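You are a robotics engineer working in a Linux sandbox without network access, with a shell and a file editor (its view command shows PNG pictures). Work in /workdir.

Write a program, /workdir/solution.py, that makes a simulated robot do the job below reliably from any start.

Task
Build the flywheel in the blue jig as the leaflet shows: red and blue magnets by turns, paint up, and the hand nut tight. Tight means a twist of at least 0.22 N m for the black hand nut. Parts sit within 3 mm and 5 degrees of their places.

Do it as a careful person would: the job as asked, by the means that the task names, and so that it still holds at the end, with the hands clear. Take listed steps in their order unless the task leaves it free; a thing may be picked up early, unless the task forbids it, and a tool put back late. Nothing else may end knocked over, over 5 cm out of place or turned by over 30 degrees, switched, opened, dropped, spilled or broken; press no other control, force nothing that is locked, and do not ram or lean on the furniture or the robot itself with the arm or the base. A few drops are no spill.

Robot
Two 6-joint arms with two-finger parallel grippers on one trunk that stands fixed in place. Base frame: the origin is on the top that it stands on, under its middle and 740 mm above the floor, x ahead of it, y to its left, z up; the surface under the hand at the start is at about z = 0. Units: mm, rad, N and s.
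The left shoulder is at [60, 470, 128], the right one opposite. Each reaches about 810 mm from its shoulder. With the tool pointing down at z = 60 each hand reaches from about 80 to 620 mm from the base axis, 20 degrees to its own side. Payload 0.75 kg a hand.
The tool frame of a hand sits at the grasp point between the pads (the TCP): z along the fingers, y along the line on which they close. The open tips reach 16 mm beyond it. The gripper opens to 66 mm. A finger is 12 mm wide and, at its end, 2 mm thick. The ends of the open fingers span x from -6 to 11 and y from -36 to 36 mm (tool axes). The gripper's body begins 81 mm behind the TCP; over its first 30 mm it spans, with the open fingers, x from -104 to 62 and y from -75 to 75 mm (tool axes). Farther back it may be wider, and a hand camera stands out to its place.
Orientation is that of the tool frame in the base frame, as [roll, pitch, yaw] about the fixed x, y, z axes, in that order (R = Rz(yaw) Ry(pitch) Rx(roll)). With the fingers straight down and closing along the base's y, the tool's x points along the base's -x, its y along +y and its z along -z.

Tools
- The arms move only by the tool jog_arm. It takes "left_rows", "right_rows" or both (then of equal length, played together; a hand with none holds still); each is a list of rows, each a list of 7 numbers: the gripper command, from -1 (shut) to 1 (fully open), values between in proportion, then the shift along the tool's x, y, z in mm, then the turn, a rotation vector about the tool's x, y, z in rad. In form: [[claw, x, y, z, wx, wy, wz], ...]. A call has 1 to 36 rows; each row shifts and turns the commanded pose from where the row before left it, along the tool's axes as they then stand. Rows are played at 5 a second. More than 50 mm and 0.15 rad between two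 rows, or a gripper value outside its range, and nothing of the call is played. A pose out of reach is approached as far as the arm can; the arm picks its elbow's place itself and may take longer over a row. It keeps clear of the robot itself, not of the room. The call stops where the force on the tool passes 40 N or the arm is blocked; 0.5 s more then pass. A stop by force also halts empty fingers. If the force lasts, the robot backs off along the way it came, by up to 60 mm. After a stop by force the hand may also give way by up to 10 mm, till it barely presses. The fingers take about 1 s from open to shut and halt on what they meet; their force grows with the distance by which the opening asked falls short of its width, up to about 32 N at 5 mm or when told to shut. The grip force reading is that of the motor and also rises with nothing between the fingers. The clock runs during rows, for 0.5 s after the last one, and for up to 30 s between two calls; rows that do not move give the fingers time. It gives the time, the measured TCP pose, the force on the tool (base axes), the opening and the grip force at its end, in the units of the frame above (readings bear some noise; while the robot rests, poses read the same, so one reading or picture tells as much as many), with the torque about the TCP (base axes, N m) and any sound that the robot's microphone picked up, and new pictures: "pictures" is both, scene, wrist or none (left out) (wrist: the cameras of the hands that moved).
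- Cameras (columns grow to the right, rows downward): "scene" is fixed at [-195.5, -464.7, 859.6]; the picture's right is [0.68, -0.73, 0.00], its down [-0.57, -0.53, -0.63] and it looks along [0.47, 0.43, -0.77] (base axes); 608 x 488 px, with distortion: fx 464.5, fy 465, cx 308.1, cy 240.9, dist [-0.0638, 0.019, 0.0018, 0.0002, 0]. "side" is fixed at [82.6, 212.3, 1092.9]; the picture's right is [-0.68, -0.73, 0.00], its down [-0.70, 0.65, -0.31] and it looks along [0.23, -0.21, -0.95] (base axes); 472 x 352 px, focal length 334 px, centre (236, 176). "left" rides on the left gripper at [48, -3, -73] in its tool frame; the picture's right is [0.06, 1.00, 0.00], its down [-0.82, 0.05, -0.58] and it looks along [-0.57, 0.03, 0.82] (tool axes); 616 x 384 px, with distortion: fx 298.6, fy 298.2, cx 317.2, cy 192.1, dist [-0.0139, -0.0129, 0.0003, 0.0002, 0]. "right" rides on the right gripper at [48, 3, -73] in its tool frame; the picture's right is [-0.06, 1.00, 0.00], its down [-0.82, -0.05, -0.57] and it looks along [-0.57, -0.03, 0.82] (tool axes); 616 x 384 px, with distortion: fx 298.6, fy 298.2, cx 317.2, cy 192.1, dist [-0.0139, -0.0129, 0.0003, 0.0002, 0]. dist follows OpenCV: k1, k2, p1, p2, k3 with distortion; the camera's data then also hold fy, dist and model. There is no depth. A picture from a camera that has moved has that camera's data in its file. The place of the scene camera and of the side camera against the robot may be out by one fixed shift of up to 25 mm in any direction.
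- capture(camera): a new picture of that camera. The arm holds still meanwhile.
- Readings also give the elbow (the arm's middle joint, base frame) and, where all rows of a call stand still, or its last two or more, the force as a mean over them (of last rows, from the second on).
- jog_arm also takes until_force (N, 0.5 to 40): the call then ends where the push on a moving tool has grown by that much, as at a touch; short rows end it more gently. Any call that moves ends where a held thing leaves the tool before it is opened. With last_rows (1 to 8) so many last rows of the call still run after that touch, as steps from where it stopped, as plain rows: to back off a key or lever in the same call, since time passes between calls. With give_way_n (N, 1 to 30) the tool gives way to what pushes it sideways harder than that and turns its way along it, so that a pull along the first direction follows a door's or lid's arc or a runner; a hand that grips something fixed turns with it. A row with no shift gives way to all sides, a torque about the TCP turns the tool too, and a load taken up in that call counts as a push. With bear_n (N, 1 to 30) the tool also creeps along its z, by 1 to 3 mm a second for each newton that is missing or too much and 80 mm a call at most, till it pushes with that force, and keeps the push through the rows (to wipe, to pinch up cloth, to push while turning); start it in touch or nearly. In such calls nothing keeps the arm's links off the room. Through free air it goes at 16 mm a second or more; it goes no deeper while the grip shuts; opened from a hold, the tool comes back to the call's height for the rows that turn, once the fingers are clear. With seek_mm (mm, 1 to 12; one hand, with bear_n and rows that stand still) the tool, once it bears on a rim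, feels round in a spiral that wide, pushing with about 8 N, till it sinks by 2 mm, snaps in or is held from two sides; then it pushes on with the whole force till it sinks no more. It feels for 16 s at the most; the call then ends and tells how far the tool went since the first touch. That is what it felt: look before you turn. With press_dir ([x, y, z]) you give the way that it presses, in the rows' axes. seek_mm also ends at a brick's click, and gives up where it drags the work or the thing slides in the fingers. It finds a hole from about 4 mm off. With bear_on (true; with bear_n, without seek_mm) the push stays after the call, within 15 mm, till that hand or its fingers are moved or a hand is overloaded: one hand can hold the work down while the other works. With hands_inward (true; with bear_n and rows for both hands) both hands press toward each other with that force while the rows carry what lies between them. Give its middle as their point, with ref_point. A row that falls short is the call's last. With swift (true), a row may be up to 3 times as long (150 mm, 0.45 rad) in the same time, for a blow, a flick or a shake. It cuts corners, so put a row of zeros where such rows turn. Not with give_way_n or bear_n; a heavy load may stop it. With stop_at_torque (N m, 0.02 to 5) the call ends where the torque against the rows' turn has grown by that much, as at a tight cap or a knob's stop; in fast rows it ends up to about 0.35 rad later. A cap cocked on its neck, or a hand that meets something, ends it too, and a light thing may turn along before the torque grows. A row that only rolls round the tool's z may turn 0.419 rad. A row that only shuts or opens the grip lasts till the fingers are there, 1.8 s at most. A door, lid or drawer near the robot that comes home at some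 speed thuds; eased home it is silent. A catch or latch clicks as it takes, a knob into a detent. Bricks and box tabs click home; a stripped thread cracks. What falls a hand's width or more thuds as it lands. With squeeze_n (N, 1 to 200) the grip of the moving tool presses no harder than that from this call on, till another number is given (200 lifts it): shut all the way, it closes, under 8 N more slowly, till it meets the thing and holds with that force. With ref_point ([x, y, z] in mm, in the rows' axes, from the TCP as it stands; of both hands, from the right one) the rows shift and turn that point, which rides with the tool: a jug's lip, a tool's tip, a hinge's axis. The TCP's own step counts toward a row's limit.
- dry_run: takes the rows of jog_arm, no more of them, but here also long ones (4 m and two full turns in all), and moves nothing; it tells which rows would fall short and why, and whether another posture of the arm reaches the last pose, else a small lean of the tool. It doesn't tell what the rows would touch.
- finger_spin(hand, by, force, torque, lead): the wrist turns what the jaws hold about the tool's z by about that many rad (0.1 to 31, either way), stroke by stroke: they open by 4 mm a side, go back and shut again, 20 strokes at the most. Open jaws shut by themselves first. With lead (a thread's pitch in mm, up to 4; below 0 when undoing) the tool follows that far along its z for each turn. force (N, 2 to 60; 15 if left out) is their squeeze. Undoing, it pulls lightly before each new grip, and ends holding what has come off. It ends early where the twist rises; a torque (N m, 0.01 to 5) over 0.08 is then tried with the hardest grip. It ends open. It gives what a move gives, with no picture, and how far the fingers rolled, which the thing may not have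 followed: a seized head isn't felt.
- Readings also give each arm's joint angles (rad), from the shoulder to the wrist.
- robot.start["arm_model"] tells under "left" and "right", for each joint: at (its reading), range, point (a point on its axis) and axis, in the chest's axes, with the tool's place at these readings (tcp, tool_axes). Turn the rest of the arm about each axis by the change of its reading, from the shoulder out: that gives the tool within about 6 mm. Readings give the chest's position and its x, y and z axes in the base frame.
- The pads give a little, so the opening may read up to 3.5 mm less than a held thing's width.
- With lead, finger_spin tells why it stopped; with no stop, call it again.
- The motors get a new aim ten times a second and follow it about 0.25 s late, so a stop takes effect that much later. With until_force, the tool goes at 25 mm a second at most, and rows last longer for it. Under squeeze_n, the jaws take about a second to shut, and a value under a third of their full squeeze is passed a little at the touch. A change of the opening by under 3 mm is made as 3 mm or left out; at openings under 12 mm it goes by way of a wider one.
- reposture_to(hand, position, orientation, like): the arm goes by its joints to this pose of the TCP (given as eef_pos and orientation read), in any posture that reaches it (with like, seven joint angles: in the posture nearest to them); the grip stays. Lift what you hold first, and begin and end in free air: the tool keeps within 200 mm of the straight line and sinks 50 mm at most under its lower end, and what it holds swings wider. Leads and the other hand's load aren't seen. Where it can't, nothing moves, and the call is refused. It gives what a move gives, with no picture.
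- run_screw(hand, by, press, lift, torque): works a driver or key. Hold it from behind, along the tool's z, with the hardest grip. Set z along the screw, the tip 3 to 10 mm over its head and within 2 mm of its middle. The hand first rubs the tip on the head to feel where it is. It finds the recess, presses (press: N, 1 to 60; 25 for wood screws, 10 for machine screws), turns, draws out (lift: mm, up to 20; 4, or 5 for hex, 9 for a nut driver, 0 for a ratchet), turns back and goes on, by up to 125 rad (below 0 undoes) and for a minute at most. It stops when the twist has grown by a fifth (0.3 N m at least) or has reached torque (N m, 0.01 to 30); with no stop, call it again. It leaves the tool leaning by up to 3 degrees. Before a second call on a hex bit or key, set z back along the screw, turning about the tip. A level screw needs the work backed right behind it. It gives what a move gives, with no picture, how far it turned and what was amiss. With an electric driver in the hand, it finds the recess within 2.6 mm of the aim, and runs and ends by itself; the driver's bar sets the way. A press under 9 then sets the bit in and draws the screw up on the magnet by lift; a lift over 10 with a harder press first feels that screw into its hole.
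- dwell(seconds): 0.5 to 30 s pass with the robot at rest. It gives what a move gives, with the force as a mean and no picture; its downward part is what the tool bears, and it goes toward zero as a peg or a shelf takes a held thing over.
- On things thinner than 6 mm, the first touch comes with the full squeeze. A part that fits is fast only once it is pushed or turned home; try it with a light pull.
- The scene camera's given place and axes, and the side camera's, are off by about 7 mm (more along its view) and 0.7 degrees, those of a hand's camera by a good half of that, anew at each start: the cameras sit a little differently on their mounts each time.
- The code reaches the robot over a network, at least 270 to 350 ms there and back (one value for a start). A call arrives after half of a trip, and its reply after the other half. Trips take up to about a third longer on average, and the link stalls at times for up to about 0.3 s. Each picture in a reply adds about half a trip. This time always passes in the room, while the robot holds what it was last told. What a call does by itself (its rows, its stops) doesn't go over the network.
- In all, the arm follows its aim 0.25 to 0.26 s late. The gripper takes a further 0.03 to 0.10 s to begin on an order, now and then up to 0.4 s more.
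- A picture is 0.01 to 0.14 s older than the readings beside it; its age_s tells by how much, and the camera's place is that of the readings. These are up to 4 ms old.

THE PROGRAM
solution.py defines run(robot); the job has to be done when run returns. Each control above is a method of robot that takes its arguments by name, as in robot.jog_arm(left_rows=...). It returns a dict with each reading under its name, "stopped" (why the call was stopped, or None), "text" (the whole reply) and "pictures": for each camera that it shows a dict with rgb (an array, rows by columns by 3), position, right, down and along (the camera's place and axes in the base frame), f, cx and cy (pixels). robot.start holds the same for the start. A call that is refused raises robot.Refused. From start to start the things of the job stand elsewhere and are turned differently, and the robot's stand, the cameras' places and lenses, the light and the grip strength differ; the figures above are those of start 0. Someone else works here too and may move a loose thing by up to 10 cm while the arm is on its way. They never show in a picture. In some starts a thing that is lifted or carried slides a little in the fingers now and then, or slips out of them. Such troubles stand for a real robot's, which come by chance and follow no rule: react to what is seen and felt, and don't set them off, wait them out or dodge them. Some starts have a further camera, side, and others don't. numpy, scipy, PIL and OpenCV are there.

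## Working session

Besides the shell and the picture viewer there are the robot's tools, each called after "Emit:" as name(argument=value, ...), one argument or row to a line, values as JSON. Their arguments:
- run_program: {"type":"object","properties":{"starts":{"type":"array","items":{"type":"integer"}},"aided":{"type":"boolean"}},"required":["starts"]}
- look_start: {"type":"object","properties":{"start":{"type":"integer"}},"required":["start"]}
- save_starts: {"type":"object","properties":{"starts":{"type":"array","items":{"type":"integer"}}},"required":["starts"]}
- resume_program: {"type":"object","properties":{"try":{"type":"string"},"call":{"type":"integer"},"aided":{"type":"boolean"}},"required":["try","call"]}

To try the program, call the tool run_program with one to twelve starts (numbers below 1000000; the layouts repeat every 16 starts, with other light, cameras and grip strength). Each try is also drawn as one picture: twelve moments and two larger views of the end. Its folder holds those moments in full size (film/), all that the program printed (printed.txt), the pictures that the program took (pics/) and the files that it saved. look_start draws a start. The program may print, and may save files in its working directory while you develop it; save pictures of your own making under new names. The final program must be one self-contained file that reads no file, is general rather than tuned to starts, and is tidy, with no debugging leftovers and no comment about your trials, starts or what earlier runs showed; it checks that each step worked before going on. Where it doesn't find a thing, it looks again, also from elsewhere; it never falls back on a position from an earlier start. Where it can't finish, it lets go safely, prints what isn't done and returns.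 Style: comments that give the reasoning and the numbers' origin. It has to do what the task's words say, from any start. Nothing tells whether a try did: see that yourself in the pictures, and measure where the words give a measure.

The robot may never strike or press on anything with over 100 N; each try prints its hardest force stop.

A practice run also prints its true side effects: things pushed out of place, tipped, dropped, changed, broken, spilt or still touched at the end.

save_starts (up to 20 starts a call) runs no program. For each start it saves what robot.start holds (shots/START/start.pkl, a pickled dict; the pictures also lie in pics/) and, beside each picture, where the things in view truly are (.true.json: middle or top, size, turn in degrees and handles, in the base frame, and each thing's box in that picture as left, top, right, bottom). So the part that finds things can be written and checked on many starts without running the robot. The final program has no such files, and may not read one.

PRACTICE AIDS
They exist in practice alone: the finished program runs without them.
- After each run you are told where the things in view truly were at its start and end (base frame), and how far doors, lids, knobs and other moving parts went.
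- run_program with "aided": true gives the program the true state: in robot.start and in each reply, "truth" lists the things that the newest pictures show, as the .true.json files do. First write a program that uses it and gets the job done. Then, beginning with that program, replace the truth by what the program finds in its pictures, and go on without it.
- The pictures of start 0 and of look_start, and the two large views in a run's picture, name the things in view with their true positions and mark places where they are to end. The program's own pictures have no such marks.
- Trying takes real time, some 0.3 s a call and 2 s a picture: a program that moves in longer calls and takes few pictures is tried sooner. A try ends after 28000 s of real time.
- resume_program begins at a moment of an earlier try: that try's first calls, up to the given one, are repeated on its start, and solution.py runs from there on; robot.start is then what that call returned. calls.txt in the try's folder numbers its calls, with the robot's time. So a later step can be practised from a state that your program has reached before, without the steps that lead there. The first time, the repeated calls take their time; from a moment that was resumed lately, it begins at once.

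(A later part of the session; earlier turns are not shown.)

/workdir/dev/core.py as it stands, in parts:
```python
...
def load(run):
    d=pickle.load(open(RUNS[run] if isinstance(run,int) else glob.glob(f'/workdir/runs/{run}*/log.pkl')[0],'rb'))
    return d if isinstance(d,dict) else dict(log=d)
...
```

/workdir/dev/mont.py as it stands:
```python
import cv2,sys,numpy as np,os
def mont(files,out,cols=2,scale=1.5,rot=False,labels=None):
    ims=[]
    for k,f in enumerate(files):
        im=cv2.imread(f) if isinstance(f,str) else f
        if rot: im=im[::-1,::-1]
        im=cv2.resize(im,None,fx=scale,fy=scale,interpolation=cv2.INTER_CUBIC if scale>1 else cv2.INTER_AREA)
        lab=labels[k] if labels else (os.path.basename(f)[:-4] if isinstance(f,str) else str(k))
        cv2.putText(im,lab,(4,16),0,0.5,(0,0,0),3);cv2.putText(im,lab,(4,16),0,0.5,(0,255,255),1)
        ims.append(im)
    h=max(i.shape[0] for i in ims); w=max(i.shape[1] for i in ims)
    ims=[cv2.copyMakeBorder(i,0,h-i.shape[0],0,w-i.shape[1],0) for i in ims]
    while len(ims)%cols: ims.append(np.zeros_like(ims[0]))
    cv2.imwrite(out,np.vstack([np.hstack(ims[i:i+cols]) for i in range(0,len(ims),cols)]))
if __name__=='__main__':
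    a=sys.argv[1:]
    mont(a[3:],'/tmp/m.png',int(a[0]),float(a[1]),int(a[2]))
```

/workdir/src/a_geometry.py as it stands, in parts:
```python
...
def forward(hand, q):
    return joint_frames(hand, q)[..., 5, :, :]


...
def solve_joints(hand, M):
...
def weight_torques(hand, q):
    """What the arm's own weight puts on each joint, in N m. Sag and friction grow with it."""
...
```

```bash
cd /workdir; cat src/c_vision.py; cat dev/core.py
```

```text
# ------------------------------------------------------------------ vision

DIRECTIONS = 8
# Hue (degrees: middle, half width), least saturation, and brightness (least, most) relative to the table.
COLOURS = {"red": (0, 11, .5, .15, 9), "orange": (22, 11, .6, .2, 9), "brass": (47, 14, .35, .2, 9),
           "green": (140, 30, .3, .12, 9), "blue": (218, 22, .33, .14, 9),
           "black": (0, 360, -1, -1, .33), "grey": (0, 360, -1, .08, .72)}


def sample(image, uv):
    """The image's values at pixel positions of any shape, interpolated; 0 outside it."""
    flat = uv.reshape(-1, 2).astype(np.float32)
    rows = np.vstack([flat, np.zeros((256 - len(flat) % 256, 2), np.float32)]).reshape(-1, 256, 2)
    values = cv2.remap(image, rows, None, cv2.INTER_LINEAR).reshape(rows.shape[0] * 256, -1)
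    return values[:len(flat)].reshape(uv.shape[:-1] + image.shape[2:])


def step_up(value, at, width):
    return np.clip((value - at) / width + .5, 0, 1)


class Picture:
    """One picture with its lens, and what is worked out from it. `pose` is the camera's, and
    `free` marks the pixels that the fingers don't cover."""

    def __init__(self, data):
        self.rgb = data["rgb"]
        self.focal = np.array([data["f"], data.get("fy", data["f"])], float)
        self.centre = np.array([data["cx"], data["cy"]], float)
        self.lens = np.array(data.get("dist", np.zeros(5)), float)
        self.pose = shift(*data["position"])
        self.pose[:3, :3] = Rotation.from_matrix(np.array([data["right"], data["down"], data["along"]]).T).as_matrix()
        self.free = np.ones(self.rgb.shape[:2], np.uint8)
        self.maps = {}

    def forget(self):
        """Drops what can be worked out again, to save memory."""
        self.maps = {}
        for name in ("gradients", "edge_maps", "hsv"):
            self.__dict__.pop(name, None)

    def pixels(self, points):
        """Where points given in the camera's frame show."""
        x = points[..., :2] / np.maximum(points[..., 2:], 1)
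        r2, k = np.minimum((x * x).sum(-1, keepdims=True), 2.5), self.lens
        x = x * (1 + k[0] * r2 + k[1] * r2 * r2) + 2 * x[..., :1] * x[..., 1:] * k[[2, 3]] + (r2 + 2 * x * x) * k[[3, 2]]
        return x * self.focal + self.centre

    def project(self, points):
        return self.pixels(apply(inverse(self.pose), points))

    def rays(self, uv):
        """Lines of sight in the camera's frame, scaled to depth 1."""
        x = ((np.asarray(uv, float) - self.centre) / self.focal).reshape(-1, 1, 2)
        x = cv2.undistortPoints(x, np.eye(3), self.lens).reshape(np.shape(uv))
        return np.concatenate([x, np.ones(x.shape[:-1] + (1,))], -1)

    def ground(self, uv, z):
        """Where the lines of sight through these pixels meet the height z."""
        rays = self.rays(uv) @ self.pose[:3, :3].T
        return self.pose[:3, 3] + rays * (z - self.pose[2, 3]) / np.minimum(rays[..., 2:], -1e-3)

    def inside(self, uv, border=3):
        return ((uv > border) & (uv < np.array(self.rgb.shape[1::-1]) - 1 - border)).all(-1)

    def sees(self, points):
        uv = self.project(points)
        return self.inside(uv) & (sample(self.free, uv) > 0)

    def cover(self, corners, mask=None, grow=2):
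        """Clears the mask (by default `free`) over the convex body with these corners, given in the camera's frame."""
        corners = corners[corners[:, 2] > 8]
        if len(corners) > 2:
            hull = cv2.convexHull(np.clip(self.pixels(corners), -5e3, 5e3).round().astype(np.int32))
            cv2.fillConvexPoly(self.free if mask is None else mask, hull, 0)
            cv2.polylines(self.free if mask is None else mask, [hull], True, 0, 2 * grow + 1)

    @cached_property
    def gradients(self):
        """Colour gradients (x, y) at a fine and a coarse scale. Shadows and stains are as steep
        at both, true edges only at the fine one."""
        image = self.rgb.astype(np.float32)
        blurred = [cv2.GaussianBlur(image, (0, 0), sigma) for sigma in (.6, 2.5)]
        return [[cv2.Sobel(b, -1, dx, 1 - dx, scale=1 / 8) for dx in (1, 0)] for b in blurred]

    @cached_property
    def faintest(self):
        """The gradient that counts as half an edge: a little over the grain of this camera."""
        grain = np.median(abs(self.gradients[0][0][::4, ::4] - self.gradients[1][0][::4, ::4]))
        return max(.7, 2.2 * grain)

    @cached_property
    def edge_maps(self):
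        """For each direction of the normal, how surely (0 to 255) a sharp edge runs within a pixel."""
        strengths = []
        x, y = np.meshgrid(np.arange(-3., 4), np.arange(-3., 4))
        mean = np.full((1, 3), 1 / 3)
        for a in np.arange(DIRECTIONS) * np.pi / DIRECTIONS:
            c, s = np.cos(a), np.sin(a)
            along = np.exp(-(x * c + y * s) ** 2 / .4 - (y * c - x * s) ** 2 / 4).astype(np.float32)
            fine, coarse = (cv2.addWeighted(gx, c, gy, s, 0) for gx, gy in self.gradients)
            fine = cv2.filter2D(fine, -1, along / along.sum())
            strengths.append([cv2.sqrt(cv2.transform(g * g, mean)) for g in (fine, coarse)])
        strongest = np.max([fine for fine, _ in strengths], 0) + 1e-3
        maps = []
        for fine, coarse in strengths:
            sharp = np.maximum(fine - coarse, 0) ** 2
            aligned = np.square(np.square(np.square(fine / strongest)))
            sure = 255 * aligned * sharp / (sharp + self.faintest ** 2)
            maps.append(cv2.GaussianBlur(cv2.dilate(sure, np.ones((3, 3))) * .6 + sure * .4, (0, 0), .6).astype(np.uint8))
        return np.array(maps)

    @cached_property
    def hsv(self):
        """Hue, saturation and brightness, with the table (the common pale colour) taken as white."""
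        some = self.rgb[::6, ::6][self.free[::6, ::6] > 0].astype(np.float32)
        level = some.max(1)
        pale = some[(some.min(1) > .7 * level) & (level >= np.median(level))]
        white = np.median(pale, 0) if len(pale) > 30 else np.full(3, 170)
        return cv2.cvtColor(cv2.blur(self.rgb, (3, 3)).astype(np.float32) / white.astype(np.float32), cv2.COLOR_RGB2HSV)

    def colour(self, name):
        """How surely (0 to 255) each pixel has that colour."""
        if name not in self.maps:
            middle, half, least, darkest, brightest = COLOURS[name]
            hue, saturation, value = cv2.split(self.hsv)
            sure = (step_up(-abs(wrapped(hue - middle, 360)), -half, 8) * step_up(saturation, least, .15)
                    * step_up(value, darkest, .08) * step_up(-value, -brightest, .15))
            if least < 0:  # the neutral tones; the colour of very dark pixels is mostly grain
                sure *= step_up(-saturation * value, -.13, .08)
            self.maps[name] = (255 * sure).astype(np.uint8)
        return self.maps[name]


class Sighting:
    """A rigid group of shapes in one picture.

    `camera` is the camera's pose in the frame in which poses are given (the table's, or the tool's
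    for a held part). `members` are (shape, pose in the group) and `screens` (shape, pose) are things
    that may hide them. For a held part the fingers are among the screens, as some of it is in front."""

    def __init__(self, picture, camera, members, screens=(), held=False):
        self.picture, self.to_camera, self.eye = picture, inverse(camera), camera[:3, 3]
        self.members = [(members, np.eye(4))] if isinstance(members, Shape) else members
        self.screens, self.held = screens, held
        self.middle = apply(self.members[0][1], self.members[0][0].middle)

    def unhidden(self, pose, points):
        """Which of these points of the group show."""
        world = apply(pose, points)
        shown = np.ones(len(points), bool)
        for shape, place in [(s, pose @ p) for s, p in self.members] + list(self.screens):
            back = inverse(place)
            shown &= ~shape.hides(apply(back, world), apply(back, self.eye))
        return shown

    def edges(self, pose):
        eye = apply(inverse(pose), self.eye)
        edges = np.vstack([carried(p, s.outline(apply(inverse(p), eye))) for s, p in self.members])
        end_on = abs((unit(eye - edges[:, :3]) * edges[:, 3:]).sum(1)) > .97
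        return edges[self.unhidden(pose, edges[:, :3]) & ~end_on]

    def spots(self, pose):
        found = []
        for shape, place in self.members:
            for colour, points in shape.spots.items():
                points = apply(place, points)
                found.append((colour, points[self.unhidden(pose, points)]))
        return found

    def drawn(self, pose, edges):
        """Pixel positions and normals of edges."""
        M = self.to_camera @ pose
        uv = self.picture.pixels(apply(M, edges[:, :3]))
        along = unit(self.picture.pixels(apply(M, edges[:, :3] + .1 * edges[:, 3:])) - uv)
        return uv, along[:, ::-1] * (-1, 1)

    def usable(self, uv):
        return self.picture.inside(uv) & (self.held | (sample(self.picture.free, uv) > 0))

    def slide(self, pose, reach):
        """Slides the group's image by up to `reach` mm. Returns the best likeness (0 to 1) and the pose for it."""
        picture, M = self.picture, self.to_camera @ pose
        middle = apply(M, self.middle)
        r = int(np.clip(reach * picture.focal[0] / max(middle[2], 30), 1, 90))
        stride = 1 + r // 24
        uv, normals = self.drawn(pose, self.edges(pose))
        bins = np.round(np.arctan2(normals[:, 1], normals[:, 0]) * DIRECTIONS / np.pi).astype(int) % DIRECTIONS
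        edge_terms = [(picture.edge_maps[k], uv[bins == k]) for k in range(DIRECTIONS)]
        colour_terms = [(picture.colour(c), picture.pixels(apply(M, p))) for c, p in self.spots(pose)]
        likeness = self.mean_of(edge_terms, r, stride)
        if colour_terms:
            likeness = likeness * (.25 + .75 * self.mean_of(colour_terms, r, stride))
        row, column = np.unravel_index(likeness.argmax(), likeness.shape)
        ray = picture.rays(picture.pixels(middle) + stride * np.array([column, row]) - r)
        # A held part keeps its distance from the camera, a resting one its height.
        level = UP if self.held else self.to_camera[:3, 2]
        move = ray * (middle @ level) / (ray @ level + 1e-9) - middle
        return likeness.max(), shift(*self.to_camera[:3, :3].T @ move) @ pose

    def mean_of(self, terms, r, stride):
        """For each shift, the mean of the maps under their points. A point that can't be seen counts
        as a little against, so that a mere corner that happens to fit doesn't win."""
        height, width = self.picture.free.shape
        steps = np.arange(-r, r + 1, stride)
        total, seen, count = np.zeros((2, len(steps), len(steps))), 0, 0
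        total, seen = total
        for image, uv in terms:
            count += len(uv)
            if len(uv):
                u, v = (np.clip(uv[:, i], -999, 1999).round().astype(int)[:, None] + steps for i in (0, 1))
                ok = ((v >= 2) & (v < height - 2))[:, :, None] & ((u >= 2) & (u < width - 2))[:, None, :]
                index = np.clip(v, 0, height - 1)[:, :, None] * width + np.clip(u, 0, width - 1)[:, None, :]
                if not self.held:
                    ok &= self.picture.free.take(index) > 0
                total += (image.take(index) * ok).sum(0) / 255
                seen += ok.sum(0)
        return total / (.75 * seen + .25 * count + 1)

    def search(self, poses, reach, keep=1):
        """The likeliest of the poses, each slid into place, as (likeness, pose), best first.
        The look of a thing changes as it slides, so the better ones are drawn anew and slid again."""
        found = sorted((self.slide(pose, reach) for pose in poses), key=lambda f: -f[0])
        if reach > 4:
            found = sorted((self.slide(pose, 3) for _, pose in found[:max(keep, 8)]), key=lambda f: -f[0])
        return found[:keep]

    def match(self, uv, normals, tolerance):
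        """For each model point, the way along its normal to the likeliest edge, and its weight (0 to 1)."""
        steps = np.arange(-1, 1.01, 1 / round(5 * max(tolerance, 1))) * 2.5 * max(tolerance, 1)
        at = uv[:, None] + normals[:, None] * steps[:, None]
        along = normals[:, None, ::-1] * (-1.2, 1.2)

        def slope(gradient, points):
            return sample(gradient[0], points) * normals[:, None, :1] + sample(gradient[1], points) * normals[:, None, 1:]

        fine = norm(sum(slope(self.picture.gradients[0], at + k * along) for k in (-1, 0, 1))) / 3 ** 1.5
        coarse = norm(slope(self.picture.gradients[1], at)) / 3 ** .5
        before, peak, after = fine[:, :-2], fine[:, 1:-1], fine[:, 2:]
        between = np.clip(.5 * (before - after) / np.minimum(before - 2 * peak + after, -1e-6), -1, 1)
        offsets = steps[1:-1] + between * (steps[1] - steps[0])
        sharp = np.maximum(peak - coarse[:, 1:-1], 0) ** 2
        weights = ((peak >= before) & (peak > after)) * np.exp(-.5 * (offsets / tolerance) ** 2)
        weights *= sharp / (sharp + (1.5 * self.picture.faintest) ** 2)
        best = np.arange(len(uv)), weights.argmax(1)
        return offsets[best], weights[best]

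    def refine(self, pose, sigma, prior=None, tolerances=(2.5, 2, 1.5, 1.2, 1, .8, .8)):
        """Fits the edges, starting at `pose`, while `sigma` holds the group near `prior`."""
        prior = pose if prior is None else prior
        fit, edges = Fit(pose), None
        for i, tolerance in enumerate(tolerances):
            if i % 3 == 0:
                edges = self.edges(pose)
                shown = len(edges)
                edges = edges[self.usable(self.drawn(pose, edges)[0])]
            if len(edges) < 8:
                return Fit(pose)
            uv, normals = self.drawn(pose, edges)
            offsets, weights = self.match(uv, normals, tolerance)
            points = apply(pose, edges[:, :3])
            moved = self.picture.pixels(apply(self.to_camera, points + .01 * np.eye(3)[:, None]))
            by_shift = ((moved - uv) * normals).sum(-1).T / .01
            J = np.c_[by_shift, np.cross(points - apply(pose, self.middle), by_shift)]
            # Neighbouring points share their errors, so each counts as good to no better than the tolerance.
            weighted = J.T * weights / tolerance ** 2
            information, pull = weighted @ J, weighted @ offsets
            step = np.linalg.solve(information + np.diag(sigma ** -2.),
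                                   pull + difference(pose, prior, self.middle) / sigma ** 2)
            pose = nudged(pose, step, self.middle)
            fit = Fit(pose, weights.mean(), len(edges) / shown, information, pull - information @ step)
        return fit


class Fit:
    """A fitted pose; the share of the edges in view that were found (`support`), and the share of the
    edges that were in view (`seen`). `information` and `pull` keep what the picture alone says."""

    def __init__(self, pose, support=0., seen=0., information=None, pull=None):
        self.pose, self.support, self.seen = pose, support, seen
        self.information, self.pull = information, pull
import glob,sys,pickle,time
sys.path.insert(0,'/workdir/dev')
for _f in sorted(glob.glob('/workdir/src/[a-z]_*.py')): exec(compile(open(_f).read(),_f,'exec'))
from mont import mont
np.set_printoptions(precision=2,suppress=True,linewidth=190)
RUNS={s:glob.glob(f'/workdir/runs/00[67]_start{s}/log.pkl')[0] for s in range(16)}
def load(run):
    d=pickle.load(open(RUNS[run] if isinstance(run,int) else glob.glob(f'/workdir/runs/{run}*/log.pkl')[0],'rb'))
    return d if isinstance(d,dict) else dict(log=d)
def overlay(items,scale=3,crop=True,pad=10,gamma=1):
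    """items: (sighting, pose[, colour])"""
    pic=items[0][0].picture;im=cv2.resize((255*(pic.rgb[...,::-1]/255.)**gamma).astype(np.uint8),None,fx=scale,fy=scale,interpolation=cv2.INTER_CUBIC);U=[]
    for it in items:
        s,pose=it[:2];uv=s.drawn(pose,s.edges(pose))[0];U.append((uv+.5)*scale-.5)
        for u,ok in zip(U[-1],s.usable(uv)):
            if abs(u).max()<1e4 and ok: cv2.circle(im,(int(round(u[0])),int(round(u[1]))),1,it[2] if len(it)>2 else (0,0,255),-1)
    if crop and sum(map(len,U)):
        U=np.vstack(U);x0,y0=np.maximum(U.min(0)-pad*scale,0).astype(int);x1,y1=np.maximum(U.max(0)+pad*scale,0).astype(int)
        if im[y0:y1,x0:x1].size: im=im[y0:y1,x0:x1]
    return np.ascontiguousarray(im[::-1,::-1])
def tiles(ims,out='/tmp/m.png',cols=6,size=300,labels=None):
    mont([cv2.resize(i,None,fx=size/max(i.shape[:2]),fy=size/max(i.shape[:2]),interpolation=cv2.INTER_AREA) for i in ims],out,cols,1,labels=labels)
```

```bash
cd /workdir; cat dev/lib1.py; cat dev/mont.py; cat solution.py; ls runs/006_start1 runs/006_start1/pics | head -60; ls shots/0 shots/0/pics
```

```text
import numpy as np, pickle, os, time
from scipy.spatial.transform import Rotation as Rot
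np.set_printoptions(precision=2,suppress=True,linewidth=170)
def rx(a): c,s=np.cos(a),np.sin(a); return np.array([[1,0,0],[0,c,-s],[0,s,c]])
def ry(a): c,s=np.cos(a),np.sin(a); return np.array([[c,0,s],[0,1,0],[-s,0,c]])
def rz(a): c,s=np.cos(a),np.sin(a); return np.array([[c,-s,0],[s,c,0],[0,0,1]])
D=np.pi/180
def T(R=np.eye(3),p=(0,0,0)):
    M=np.eye(4);M[:3,:3]=R;M[:3,3]=p;return M
def inv(M): return T(M[:3,:3].T,-M[:3,:3].T@M[:3,3])
def Rdown(yaw=0,pitch=0): return rz(yaw*D)@ry(-pitch*D)@np.diag([-1.,1,-1])
def rv(R): return Rot.from_matrix(R).as_rotvec()
def pose(r,h): return T(Rot.from_euler('xyz',r[h+'_orientation']).as_matrix(),r[h+'_eef_pos'])
SH={'left':np.array([60,470,128.]),'right':np.array([60,-470,128.])}
SG={'left':np.array([-1,1,1,-1,1,-1.]),'right':np.ones(6)}
L1=np.hypot(59.55,300);A1=np.arctan2(59.55,300)
LO=np.array([-3.054,-1.815,0.035,-3.054,-1.8326,-3.054]);HI=np.array([3.054,1.2217,3.1067,3.054,2.199,3.054])
def frames(h,q):
    M=T(rz(q[0]),SH[h]);out=[M]
    for X in (T(ry(q[1])),T(ry(q[2]),[59.55,0,300]),T(rz(q[3]),[0,0,200]),T(ry(q[4]),[0,0,100]),T(rz(q[5]),[0,0,105]),T(p=[0,0,95])):
        M=M@X;out.append(M)
    return out
def fk(h,q): return frames(h,q)[-1]
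def ik(h,M,check=True):
    w=M[:3,3]-200*M[:3,2]-SH[h];r=np.hypot(w[0],w[1]);d=np.linalg.norm(w)
    if d>604.5 and check: return None
    q1=np.arctan2(w[1],w[0])
    b=np.arccos(np.clip((d*d-L1*L1-9e4)/(600*L1),-1,1))
    q2=np.arctan2(r,w[2])-np.arctan2(300*np.sin(b),L1+300*np.cos(b))-A1;q3=b+A1
    W=(rz(q1)@ry(q2+q3)).T@M[:3,:3]
    q=np.array([q1,q2,q3,np.arctan2(W[1,2],W[0,2]),np.arccos(np.clip(W[2,2],-1,1)),np.arctan2(W[2,1],-W[2,0])])
    if check and (np.any(q<LO+.03) or np.any(q>HI-.03) or q[4]<.25 or abs(q[3])>1.7): return None
    return q
def joints(r,h): return np.array(r[h+'_joint angles'])[[0,1,3,4,5,6]]*SG[h]
def cyl(q):
    a,b=q[1]+A1,q[1]+q[2]
    return np.array([q[0],L1*np.sin(a)+300*np.sin(b),L1*np.cos(a)+300*np.cos(b),q[3],b+q[4],q[5]])
def uncyl(c):
    d=np.hypot(c[1],c[2]);b=np.arccos(np.clip((d*d-L1*L1-9e4)/(600*L1),-1,1))
    q2=np.arctan2(c[1],c[2])-np.arctan2(300*np.sin(b),L1+300*np.cos(b))-A1;q3=b+A1
    return np.array([c[0],q2,q3,c[3],c[4]-q2-q3,c[5]])
class A:
    def __init__(s,robot):
        s.robot=robot; s.r=robot.start; s.cmd={h:pose(s.r,h) for h in SH}; s.g={'left':1,'right':1}; s.log=[]; s.calls=[]; s.t0=time.time()
    def send(s,h,poses,hold=0,tag='',quiet=False,**kw):
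        rows=[];M0=s.cmd[h]
        for M in poses:
            X=inv(M0)@M;rows.append([float(v) for v in (s.g[h],*X[:3,3],*rv(X[:3,:3]))]);M0=M
        rows+=[[s.g[h],0,0,0,0,0,0]]*hold
        for i in range(0,len(rows),36):
            r=s.robot.jog_arm(**{h+'_rows':rows[i:i+36]},**(kw if i+36>=len(rows) else {}))
            if r['stopped']: break
        s.r=r;s.cmd[h]=M0
        Q=pose(r,h)
        if not quiet: print(tag,h[0],'t',r['time_s'],'rt %.0f'%(time.time()-s.t0),'cmd',M0[:3,3],'err',Q[:3,3]-M0[:3,3],(rv(Q[:3,:3]@M0[:3,:3].T)/D).round(1),'F',r[h+'_contact_force'],'w',r[h+'_grip_width'],r[h+'_gripper_force'],r['stopped'] or '',[l for l in r['text'].split('\n') if 'short' in l] or '')
        s.calls.append(dict(hand=h,tag=tag,cmd=M0,**{k:v for k,v in r.items() if k not in('pictures','truth')}))
        if r.get('pictures'): s.log.append(dict(tag=tag,hand=h,cmd=M0,**r))
        if r['stopped']: s.cmd[h]=Q
        return r
    def go(s,h,M=None,g=None,line=False,step=45,**kw):
        if g is not None: s.g[h]=g
        if M is None: M=s.cmd[h]
        q1=ik(h,M)
        if q1 is None: print('unreachable',kw.get('tag'),M[:3,3]); return None
        M0=s.cmd[h];c0,c1=cyl(ik(h,M0,False)),cyl(q1)
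        for n in range(1,200):
            if line: P=[T(M0[:3,:3]@Rot.from_rotvec(rv(M0[:3,:3].T@M[:3,:3])*k/n).as_matrix(),M0[:3,3]+(M[:3,3]-M0[:3,3])*k/n) for k in range(1,n+1)]
            else: P=[fk(h,uncyl(c0+(c1-c0)*k/n)) for k in range(1,n+1)]
            X=[inv(a)@b for a,b in zip([M0]+P,P)]
            if all(np.linalg.norm(x[:3,3])<step and np.linalg.norm(rv(x[:3,:3]))<.145 for x in X): break
        return s.send(h,P,**kw)
    def look(s,h,target,dist,yaw=0,pitch=0,tag='',ang=22,roll=0,**kw):
        R=Rdown(yaw,pitch)@rx(roll*D); cam=np.array([48,3 if h=='right' else -3,-73.]); d=np.array([-np.sin(ang*D),0,np.cos(ang*D)])
        return s.go(h,T(R,np.array(target)-R@(cam+dist*d)),pictures='wrist',tag=tag,hold=2,**kw)
    def up(s,h,z):
        M=s.cmd[h].copy();M[2,3]=max(z,M[2,3]);return s.go(h,M,quiet=True)
    def save(s): pickle.dump(dict(log=s.log,calls=s.calls,start=s.robot.start),open('log.pkl','wb'))
def path(h,M0,M,n): 
    c0,c1=cyl(ik(h,M0,False)),cyl(ik(h,M,False))
    return [fk(h,uncyl(c0+(c1-c0)*k/n)) for k in range(1,n+1)]
def both(a,goal,tag):
    for n in range(1,100):
        rows={}
        for h in goal:
            P=path(h,a.cmd[h],goal[h],n);X=[inv(p)@q for p,q in zip([a.cmd[h]]+P,P)]
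            rows[h+'_rows']=[[float(v) for v in (1,*x[:3,3],*rv(x[:3,:3]))] for x in X]
        if all(np.linalg.norm(r[1:4])<48 and np.linalg.norm(r[4:])<.147 for v in rows.values() for r in v): break
    r=a.robot.jog_arm(**{k:v+[[1,0,0,0,0,0,0]] for k,v in rows.items()},pictures='wrist')
    for h in goal:
        a.cmd[h]=goal[h];a.log.append(dict(tag=tag,hand=h,cmd=goal[h],**{**r,'pictures':{h:r['pictures'][h]}}))
    print(tag,r['time_s'],'rt %.0f'%(time.time()-a.t0),r['stopped'],[np.round(pose(r,h)[:3,3]-goal[h][:3,3]) for h in goal])
    a.r=r
import cv2,sys,numpy as np,os
def mont(files,out,cols=2,scale=1.5,rot=False,labels=None):
    ims=[]
    for k,f in enumerate(files):
        im=cv2.imread(f) if isinstance(f,str) else f
        if rot: im=im[::-1,::-1]
        im=cv2.resize(im,None,fx=scale,fy=scale,interpolation=cv2.INTER_CUBIC if scale>1 else cv2.INTER_AREA)
        lab=labels[k] if labels else (os.path.basename(f)[:-4] if isinstance(f,str) else str(k))
        cv2.putText(im,lab,(4,16),0,0.5,(0,0,0),3);cv2.putText(im,lab,(4,16),0,0.5,(0,255,255),1)
        ims.append(im)
    h=max(i.shape[0] for i in ims); w=max(i.shape[1] for i in ims)
    ims=[cv2.copyMakeBorder(i,0,h-i.shape[0],0,w-i.shape[1],0) for i in ims]
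    while len(ims)%cols: ims.append(np.zeros_like(ims[0]))
    cv2.imwrite(out,np.vstack([np.hstack(ims[i:i+cols]) for i in range(0,len(ims),cols)]))
if __name__=='__main__':
    a=sys.argv[1:]
    mont(a[3:],'/tmp/m.png',int(a[0]),float(a[1]),int(a[2]))
import sys; sys.path.insert(0,'/workdir/dev')
from lib1 import *
def run(robot):
    sys.stdout=open('out.txt','w',buffering=1);a=A(robot);h='right'
    a.go('left',T(Rdown(),[250,400,200]))
    a.look(h,[330,0,36],170,60,0,'jig');M=a.cmd[h].copy()
    def to(d,tag,n=1,hold=0): a.send(h,path(h,a.cmd[h],M@T(p=d),n),hold=hold,tag=tag,pictures='wrist')
    for i in range(2): to([0,0,0],'zero')
    for i in range(5): to([0,.02*(i+1),0],'tiny')
    for i in range(6): to([0,.5*(i+1),0],'half')
    for i in range(6): to([0,3+2*(i+1),0],'two')
    for i in range(6): to([0,15,3*(i+1)],'down',n=3,hold=2)
    for i in range(4): to([3*(i+1),15,18],'in',n=3,hold=2)
    a.save()
runs/006_start1:
calls.txt
film
film.png
log.pkl
pics
printed.txt
solution.py

runs/006_start1/pics:
000_left.json
000_left.png
000_right.json
000_right.png
000_scene.json
000_scene.png
000_side.json
000_side.png
001_left.json
001_left.png
001_right.json
001_right.png
002_left.json
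002_left.png
002_right.json
002_right.png
003_left.json
003_left.png
003_right.json
003_right.png
005_left.json
005_left.png
005_right.json
005_right.png
006_left.json
006_left.png
006_right.json
006_right.png
008_left.json
008_left.png
008_right.json
008_right.png
009_left.json
009_left.png
009_right.json
009_right.png
011_left.json
011_left.png
011_right.json
011_right.png
012_left.json
012_left.png
012_right.json
012_right.png
015_right.json
015_right.png
017_right.json
017_right.png
018_right.json
018_right.png
shots/0:
pics
start.pkl

shots/0/pics:
000_left.json
000_left.png
000_left.true.json
000_right.json
000_right.png
000_right.true.json
000_scene.json
000_scene.png
000_scene.true.json
000_side.json
000_side.png
000_side.true.json
```

View /workdir/start0/pics/000_scene.png

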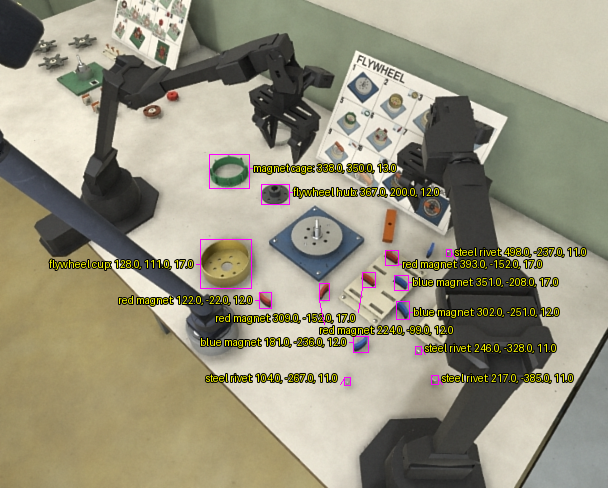

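```bash
cd /workdir/dev; cat > /tmp/a.py <<'E'
from core import *
d=load(2)
ims=[];lab=[]
for i,r in enumerate(d['log']):
    h=r['hand'];ims.append(r['pictures'][h]['rgb'][::-1,::-1,::-1]);lab.append(f"{i} {h} {r['tag']}")
mont(ims,'/tmp/m.png',5,.62,labels=lab)
print(d.keys(),d['start'].keys());print(d['log'][0].keys());print(d['start']['truth'][:3])
for hand in SIDE:
    r=d['log'][0 if hand=='right' else 1]
    M=np.eye(4);M[:3,:3]=Rotation.from_euler('xyz',r[hand+'_orientation']).as_matrix();M[:3,3]=r[hand+'_eef_pos']
    q=solve_joints(hand,M);print(q,r[hand+'_joint angles'],abs(forward(hand,q)-M).max(), weight_torques(hand,q))
E
PYTHONPATH=. python3 /tmp/a.py
```

```text
Traceback (most recent call last):
  File "/tmp/a.py", line 1, in <module>
    from core import *
  File "/workdir/dev/core.py", line 3, in <module>
    for _f in sorted(glob.glob('/workdir/src/[a-z]_*.py')): exec(compile(open(_f).read(),_f,'exec'))
                                                            ~~~~^^^^^^^^^^^^^^^^^^^^^^^^^^^^^^^^^^^^
  File "/workdir/src/a_geometry.py", line 13, in <module>
    import cv2
ModuleNotFoundError: No module named 'cv2'
```

View /tmp/m.png

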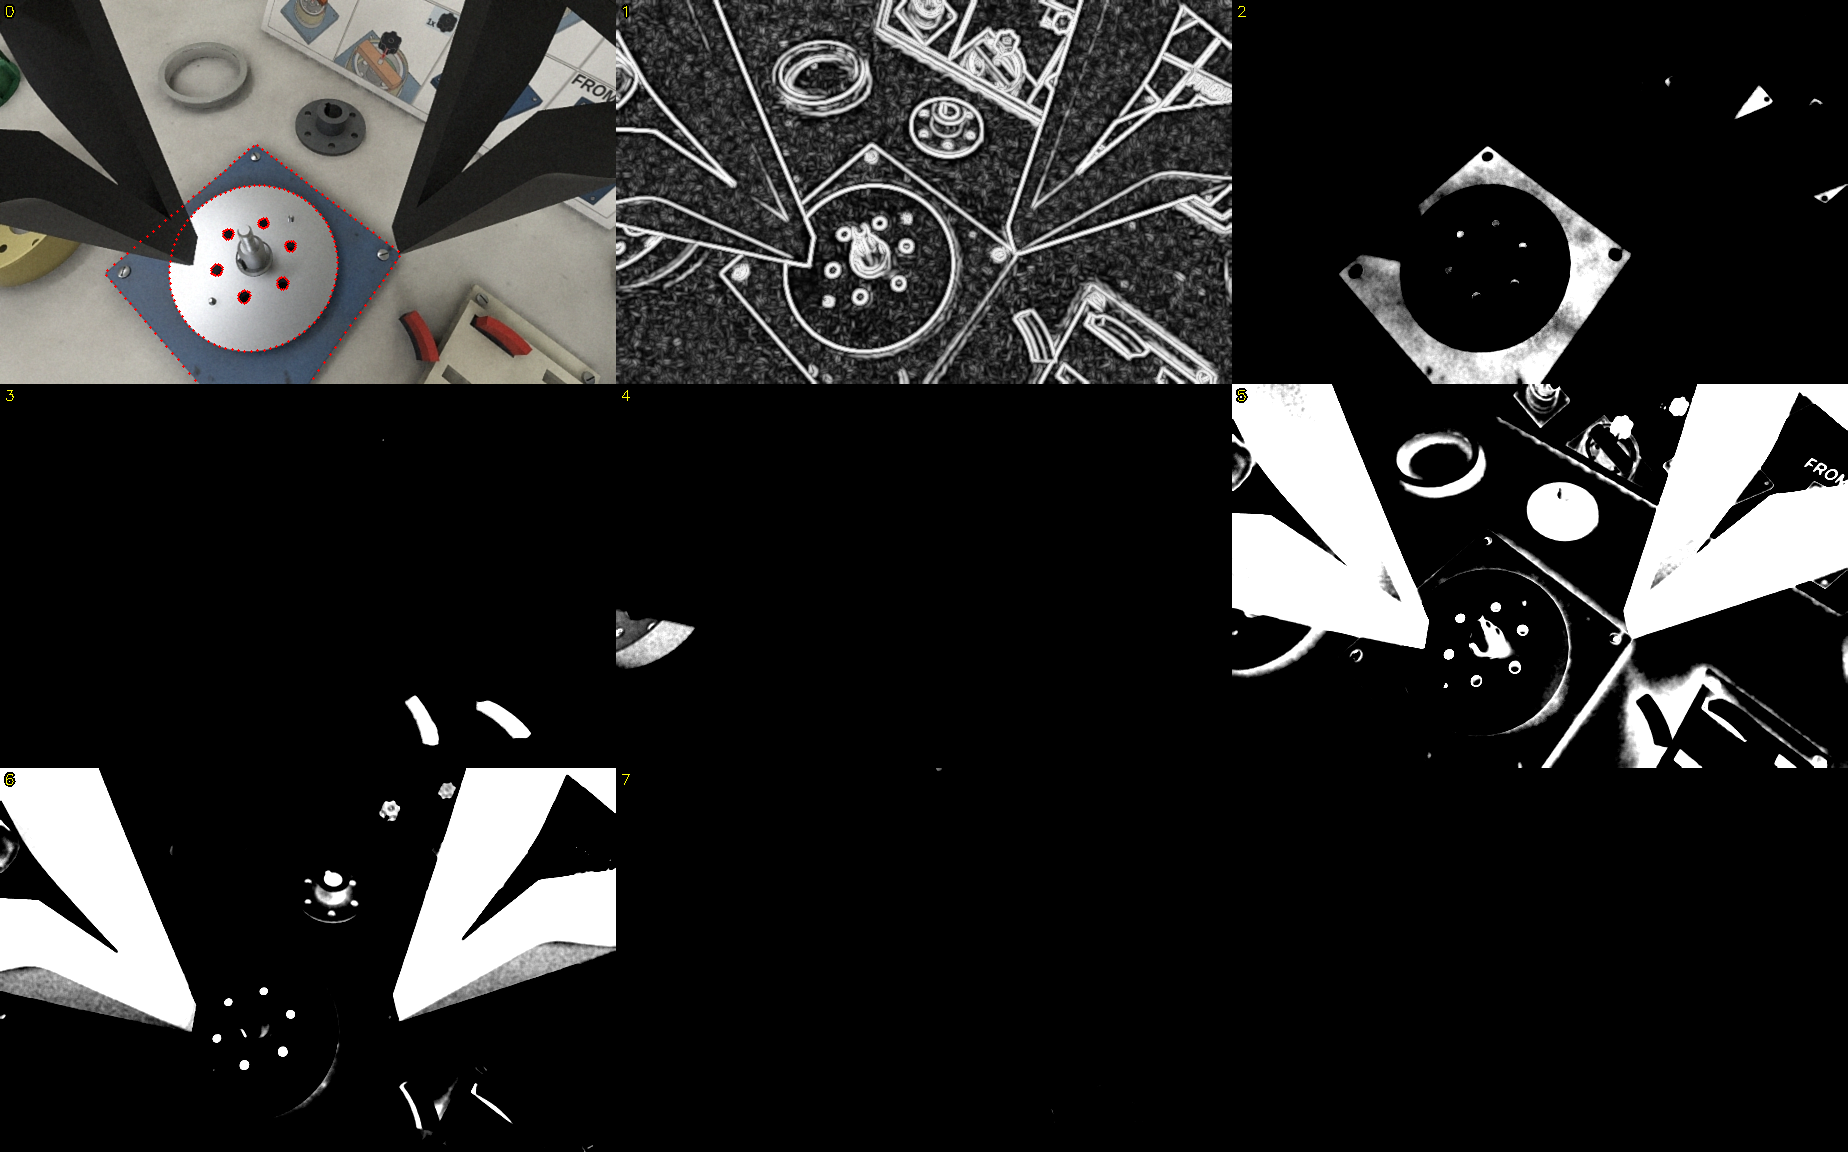

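```bash
cd /workdir/dev; echo $PYTHONPATH; cp /tmp/a.py a.py; python3 a.py
```

```text
dict_keys(['log', 'calls', 'start']) dict_keys(['stopped', 'text', 'time_s', 'left_eef_pos', 'left_orientation', 'left_contact_force', 'left_moment', 'left_grip_width', 'left_gripper_force', 'left_joint angles', 'left_elbow', 'right_eef_pos', 'right_orientation', 'right_contact_force', 'right_moment', 'right_grip_width', 'right_gripper_force', 'right_joint angles', 'right_elbow', 'chest position', 'chest axes', 'truth', 'pictures', 'arm_model'])
dict_keys(['tag', 'hand', 'cmd', 'stopped', 'text', 'time_s', 'left_eef_pos', 'left_orientation', 'left_contact_force', 'left_moment', 'left_grip_width', 'left_gripper_force', 'left_joint angles', 'left_elbow', 'right_eef_pos', 'right_orientation', 'right_contact_force', 'right_moment', 'right_grip_width', 'right_gripper_force', 'right_joint angles', 'right_elbow', "left joints allow a turn about the tool's z of", "right joints allow a turn about the tool's z of", 'chest position', 'chest axes', 'truth', 'pictures'])
[{'name': 'flywheel cup', 'centre': [218.0, -15.0, 17.0], 'size': [111.0, 111.0, 34.0], 'yaw': 82.0, 'tilt': 0, 'foot_top_z': [0.0, 34.0]}, {'name': 'flywheel hub', 'centre': [473.0, -144.0, 12.0], 'size': [72.0, 72.0, 24.0], 'yaw': 160.0, 'tilt': 0, 'foot_top_z': [0.0, 24.0]}, {'name': 'steel rivet', 'centre': [521.0, -563.0, 11.0], 'size': [11.0, 11.0, 22.0], 'yaw': 140.0, 'tilt': 0, 'foot_top_z': [0.0, 22.0]}]
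[ 0.2  -0.23  1.94 -0.03  1.85 -0.06] [-0.199, -0.227, 0.0, 1.943, 0.026, 1.85, 0.056] 5.684341886080802e-14 [ 0.    3.37  3.65  0.01 -0.17 -0.  ]
[0.3  0.51 0.99 0.13 1.96 0.41] [0.295, 0.508, 0.0, 0.993, 0.134, 1.963, 0.412] 1.7053025658242404e-13 [ 0.    7.82  3.74 -0.04 -0.12 -0.  ]
```

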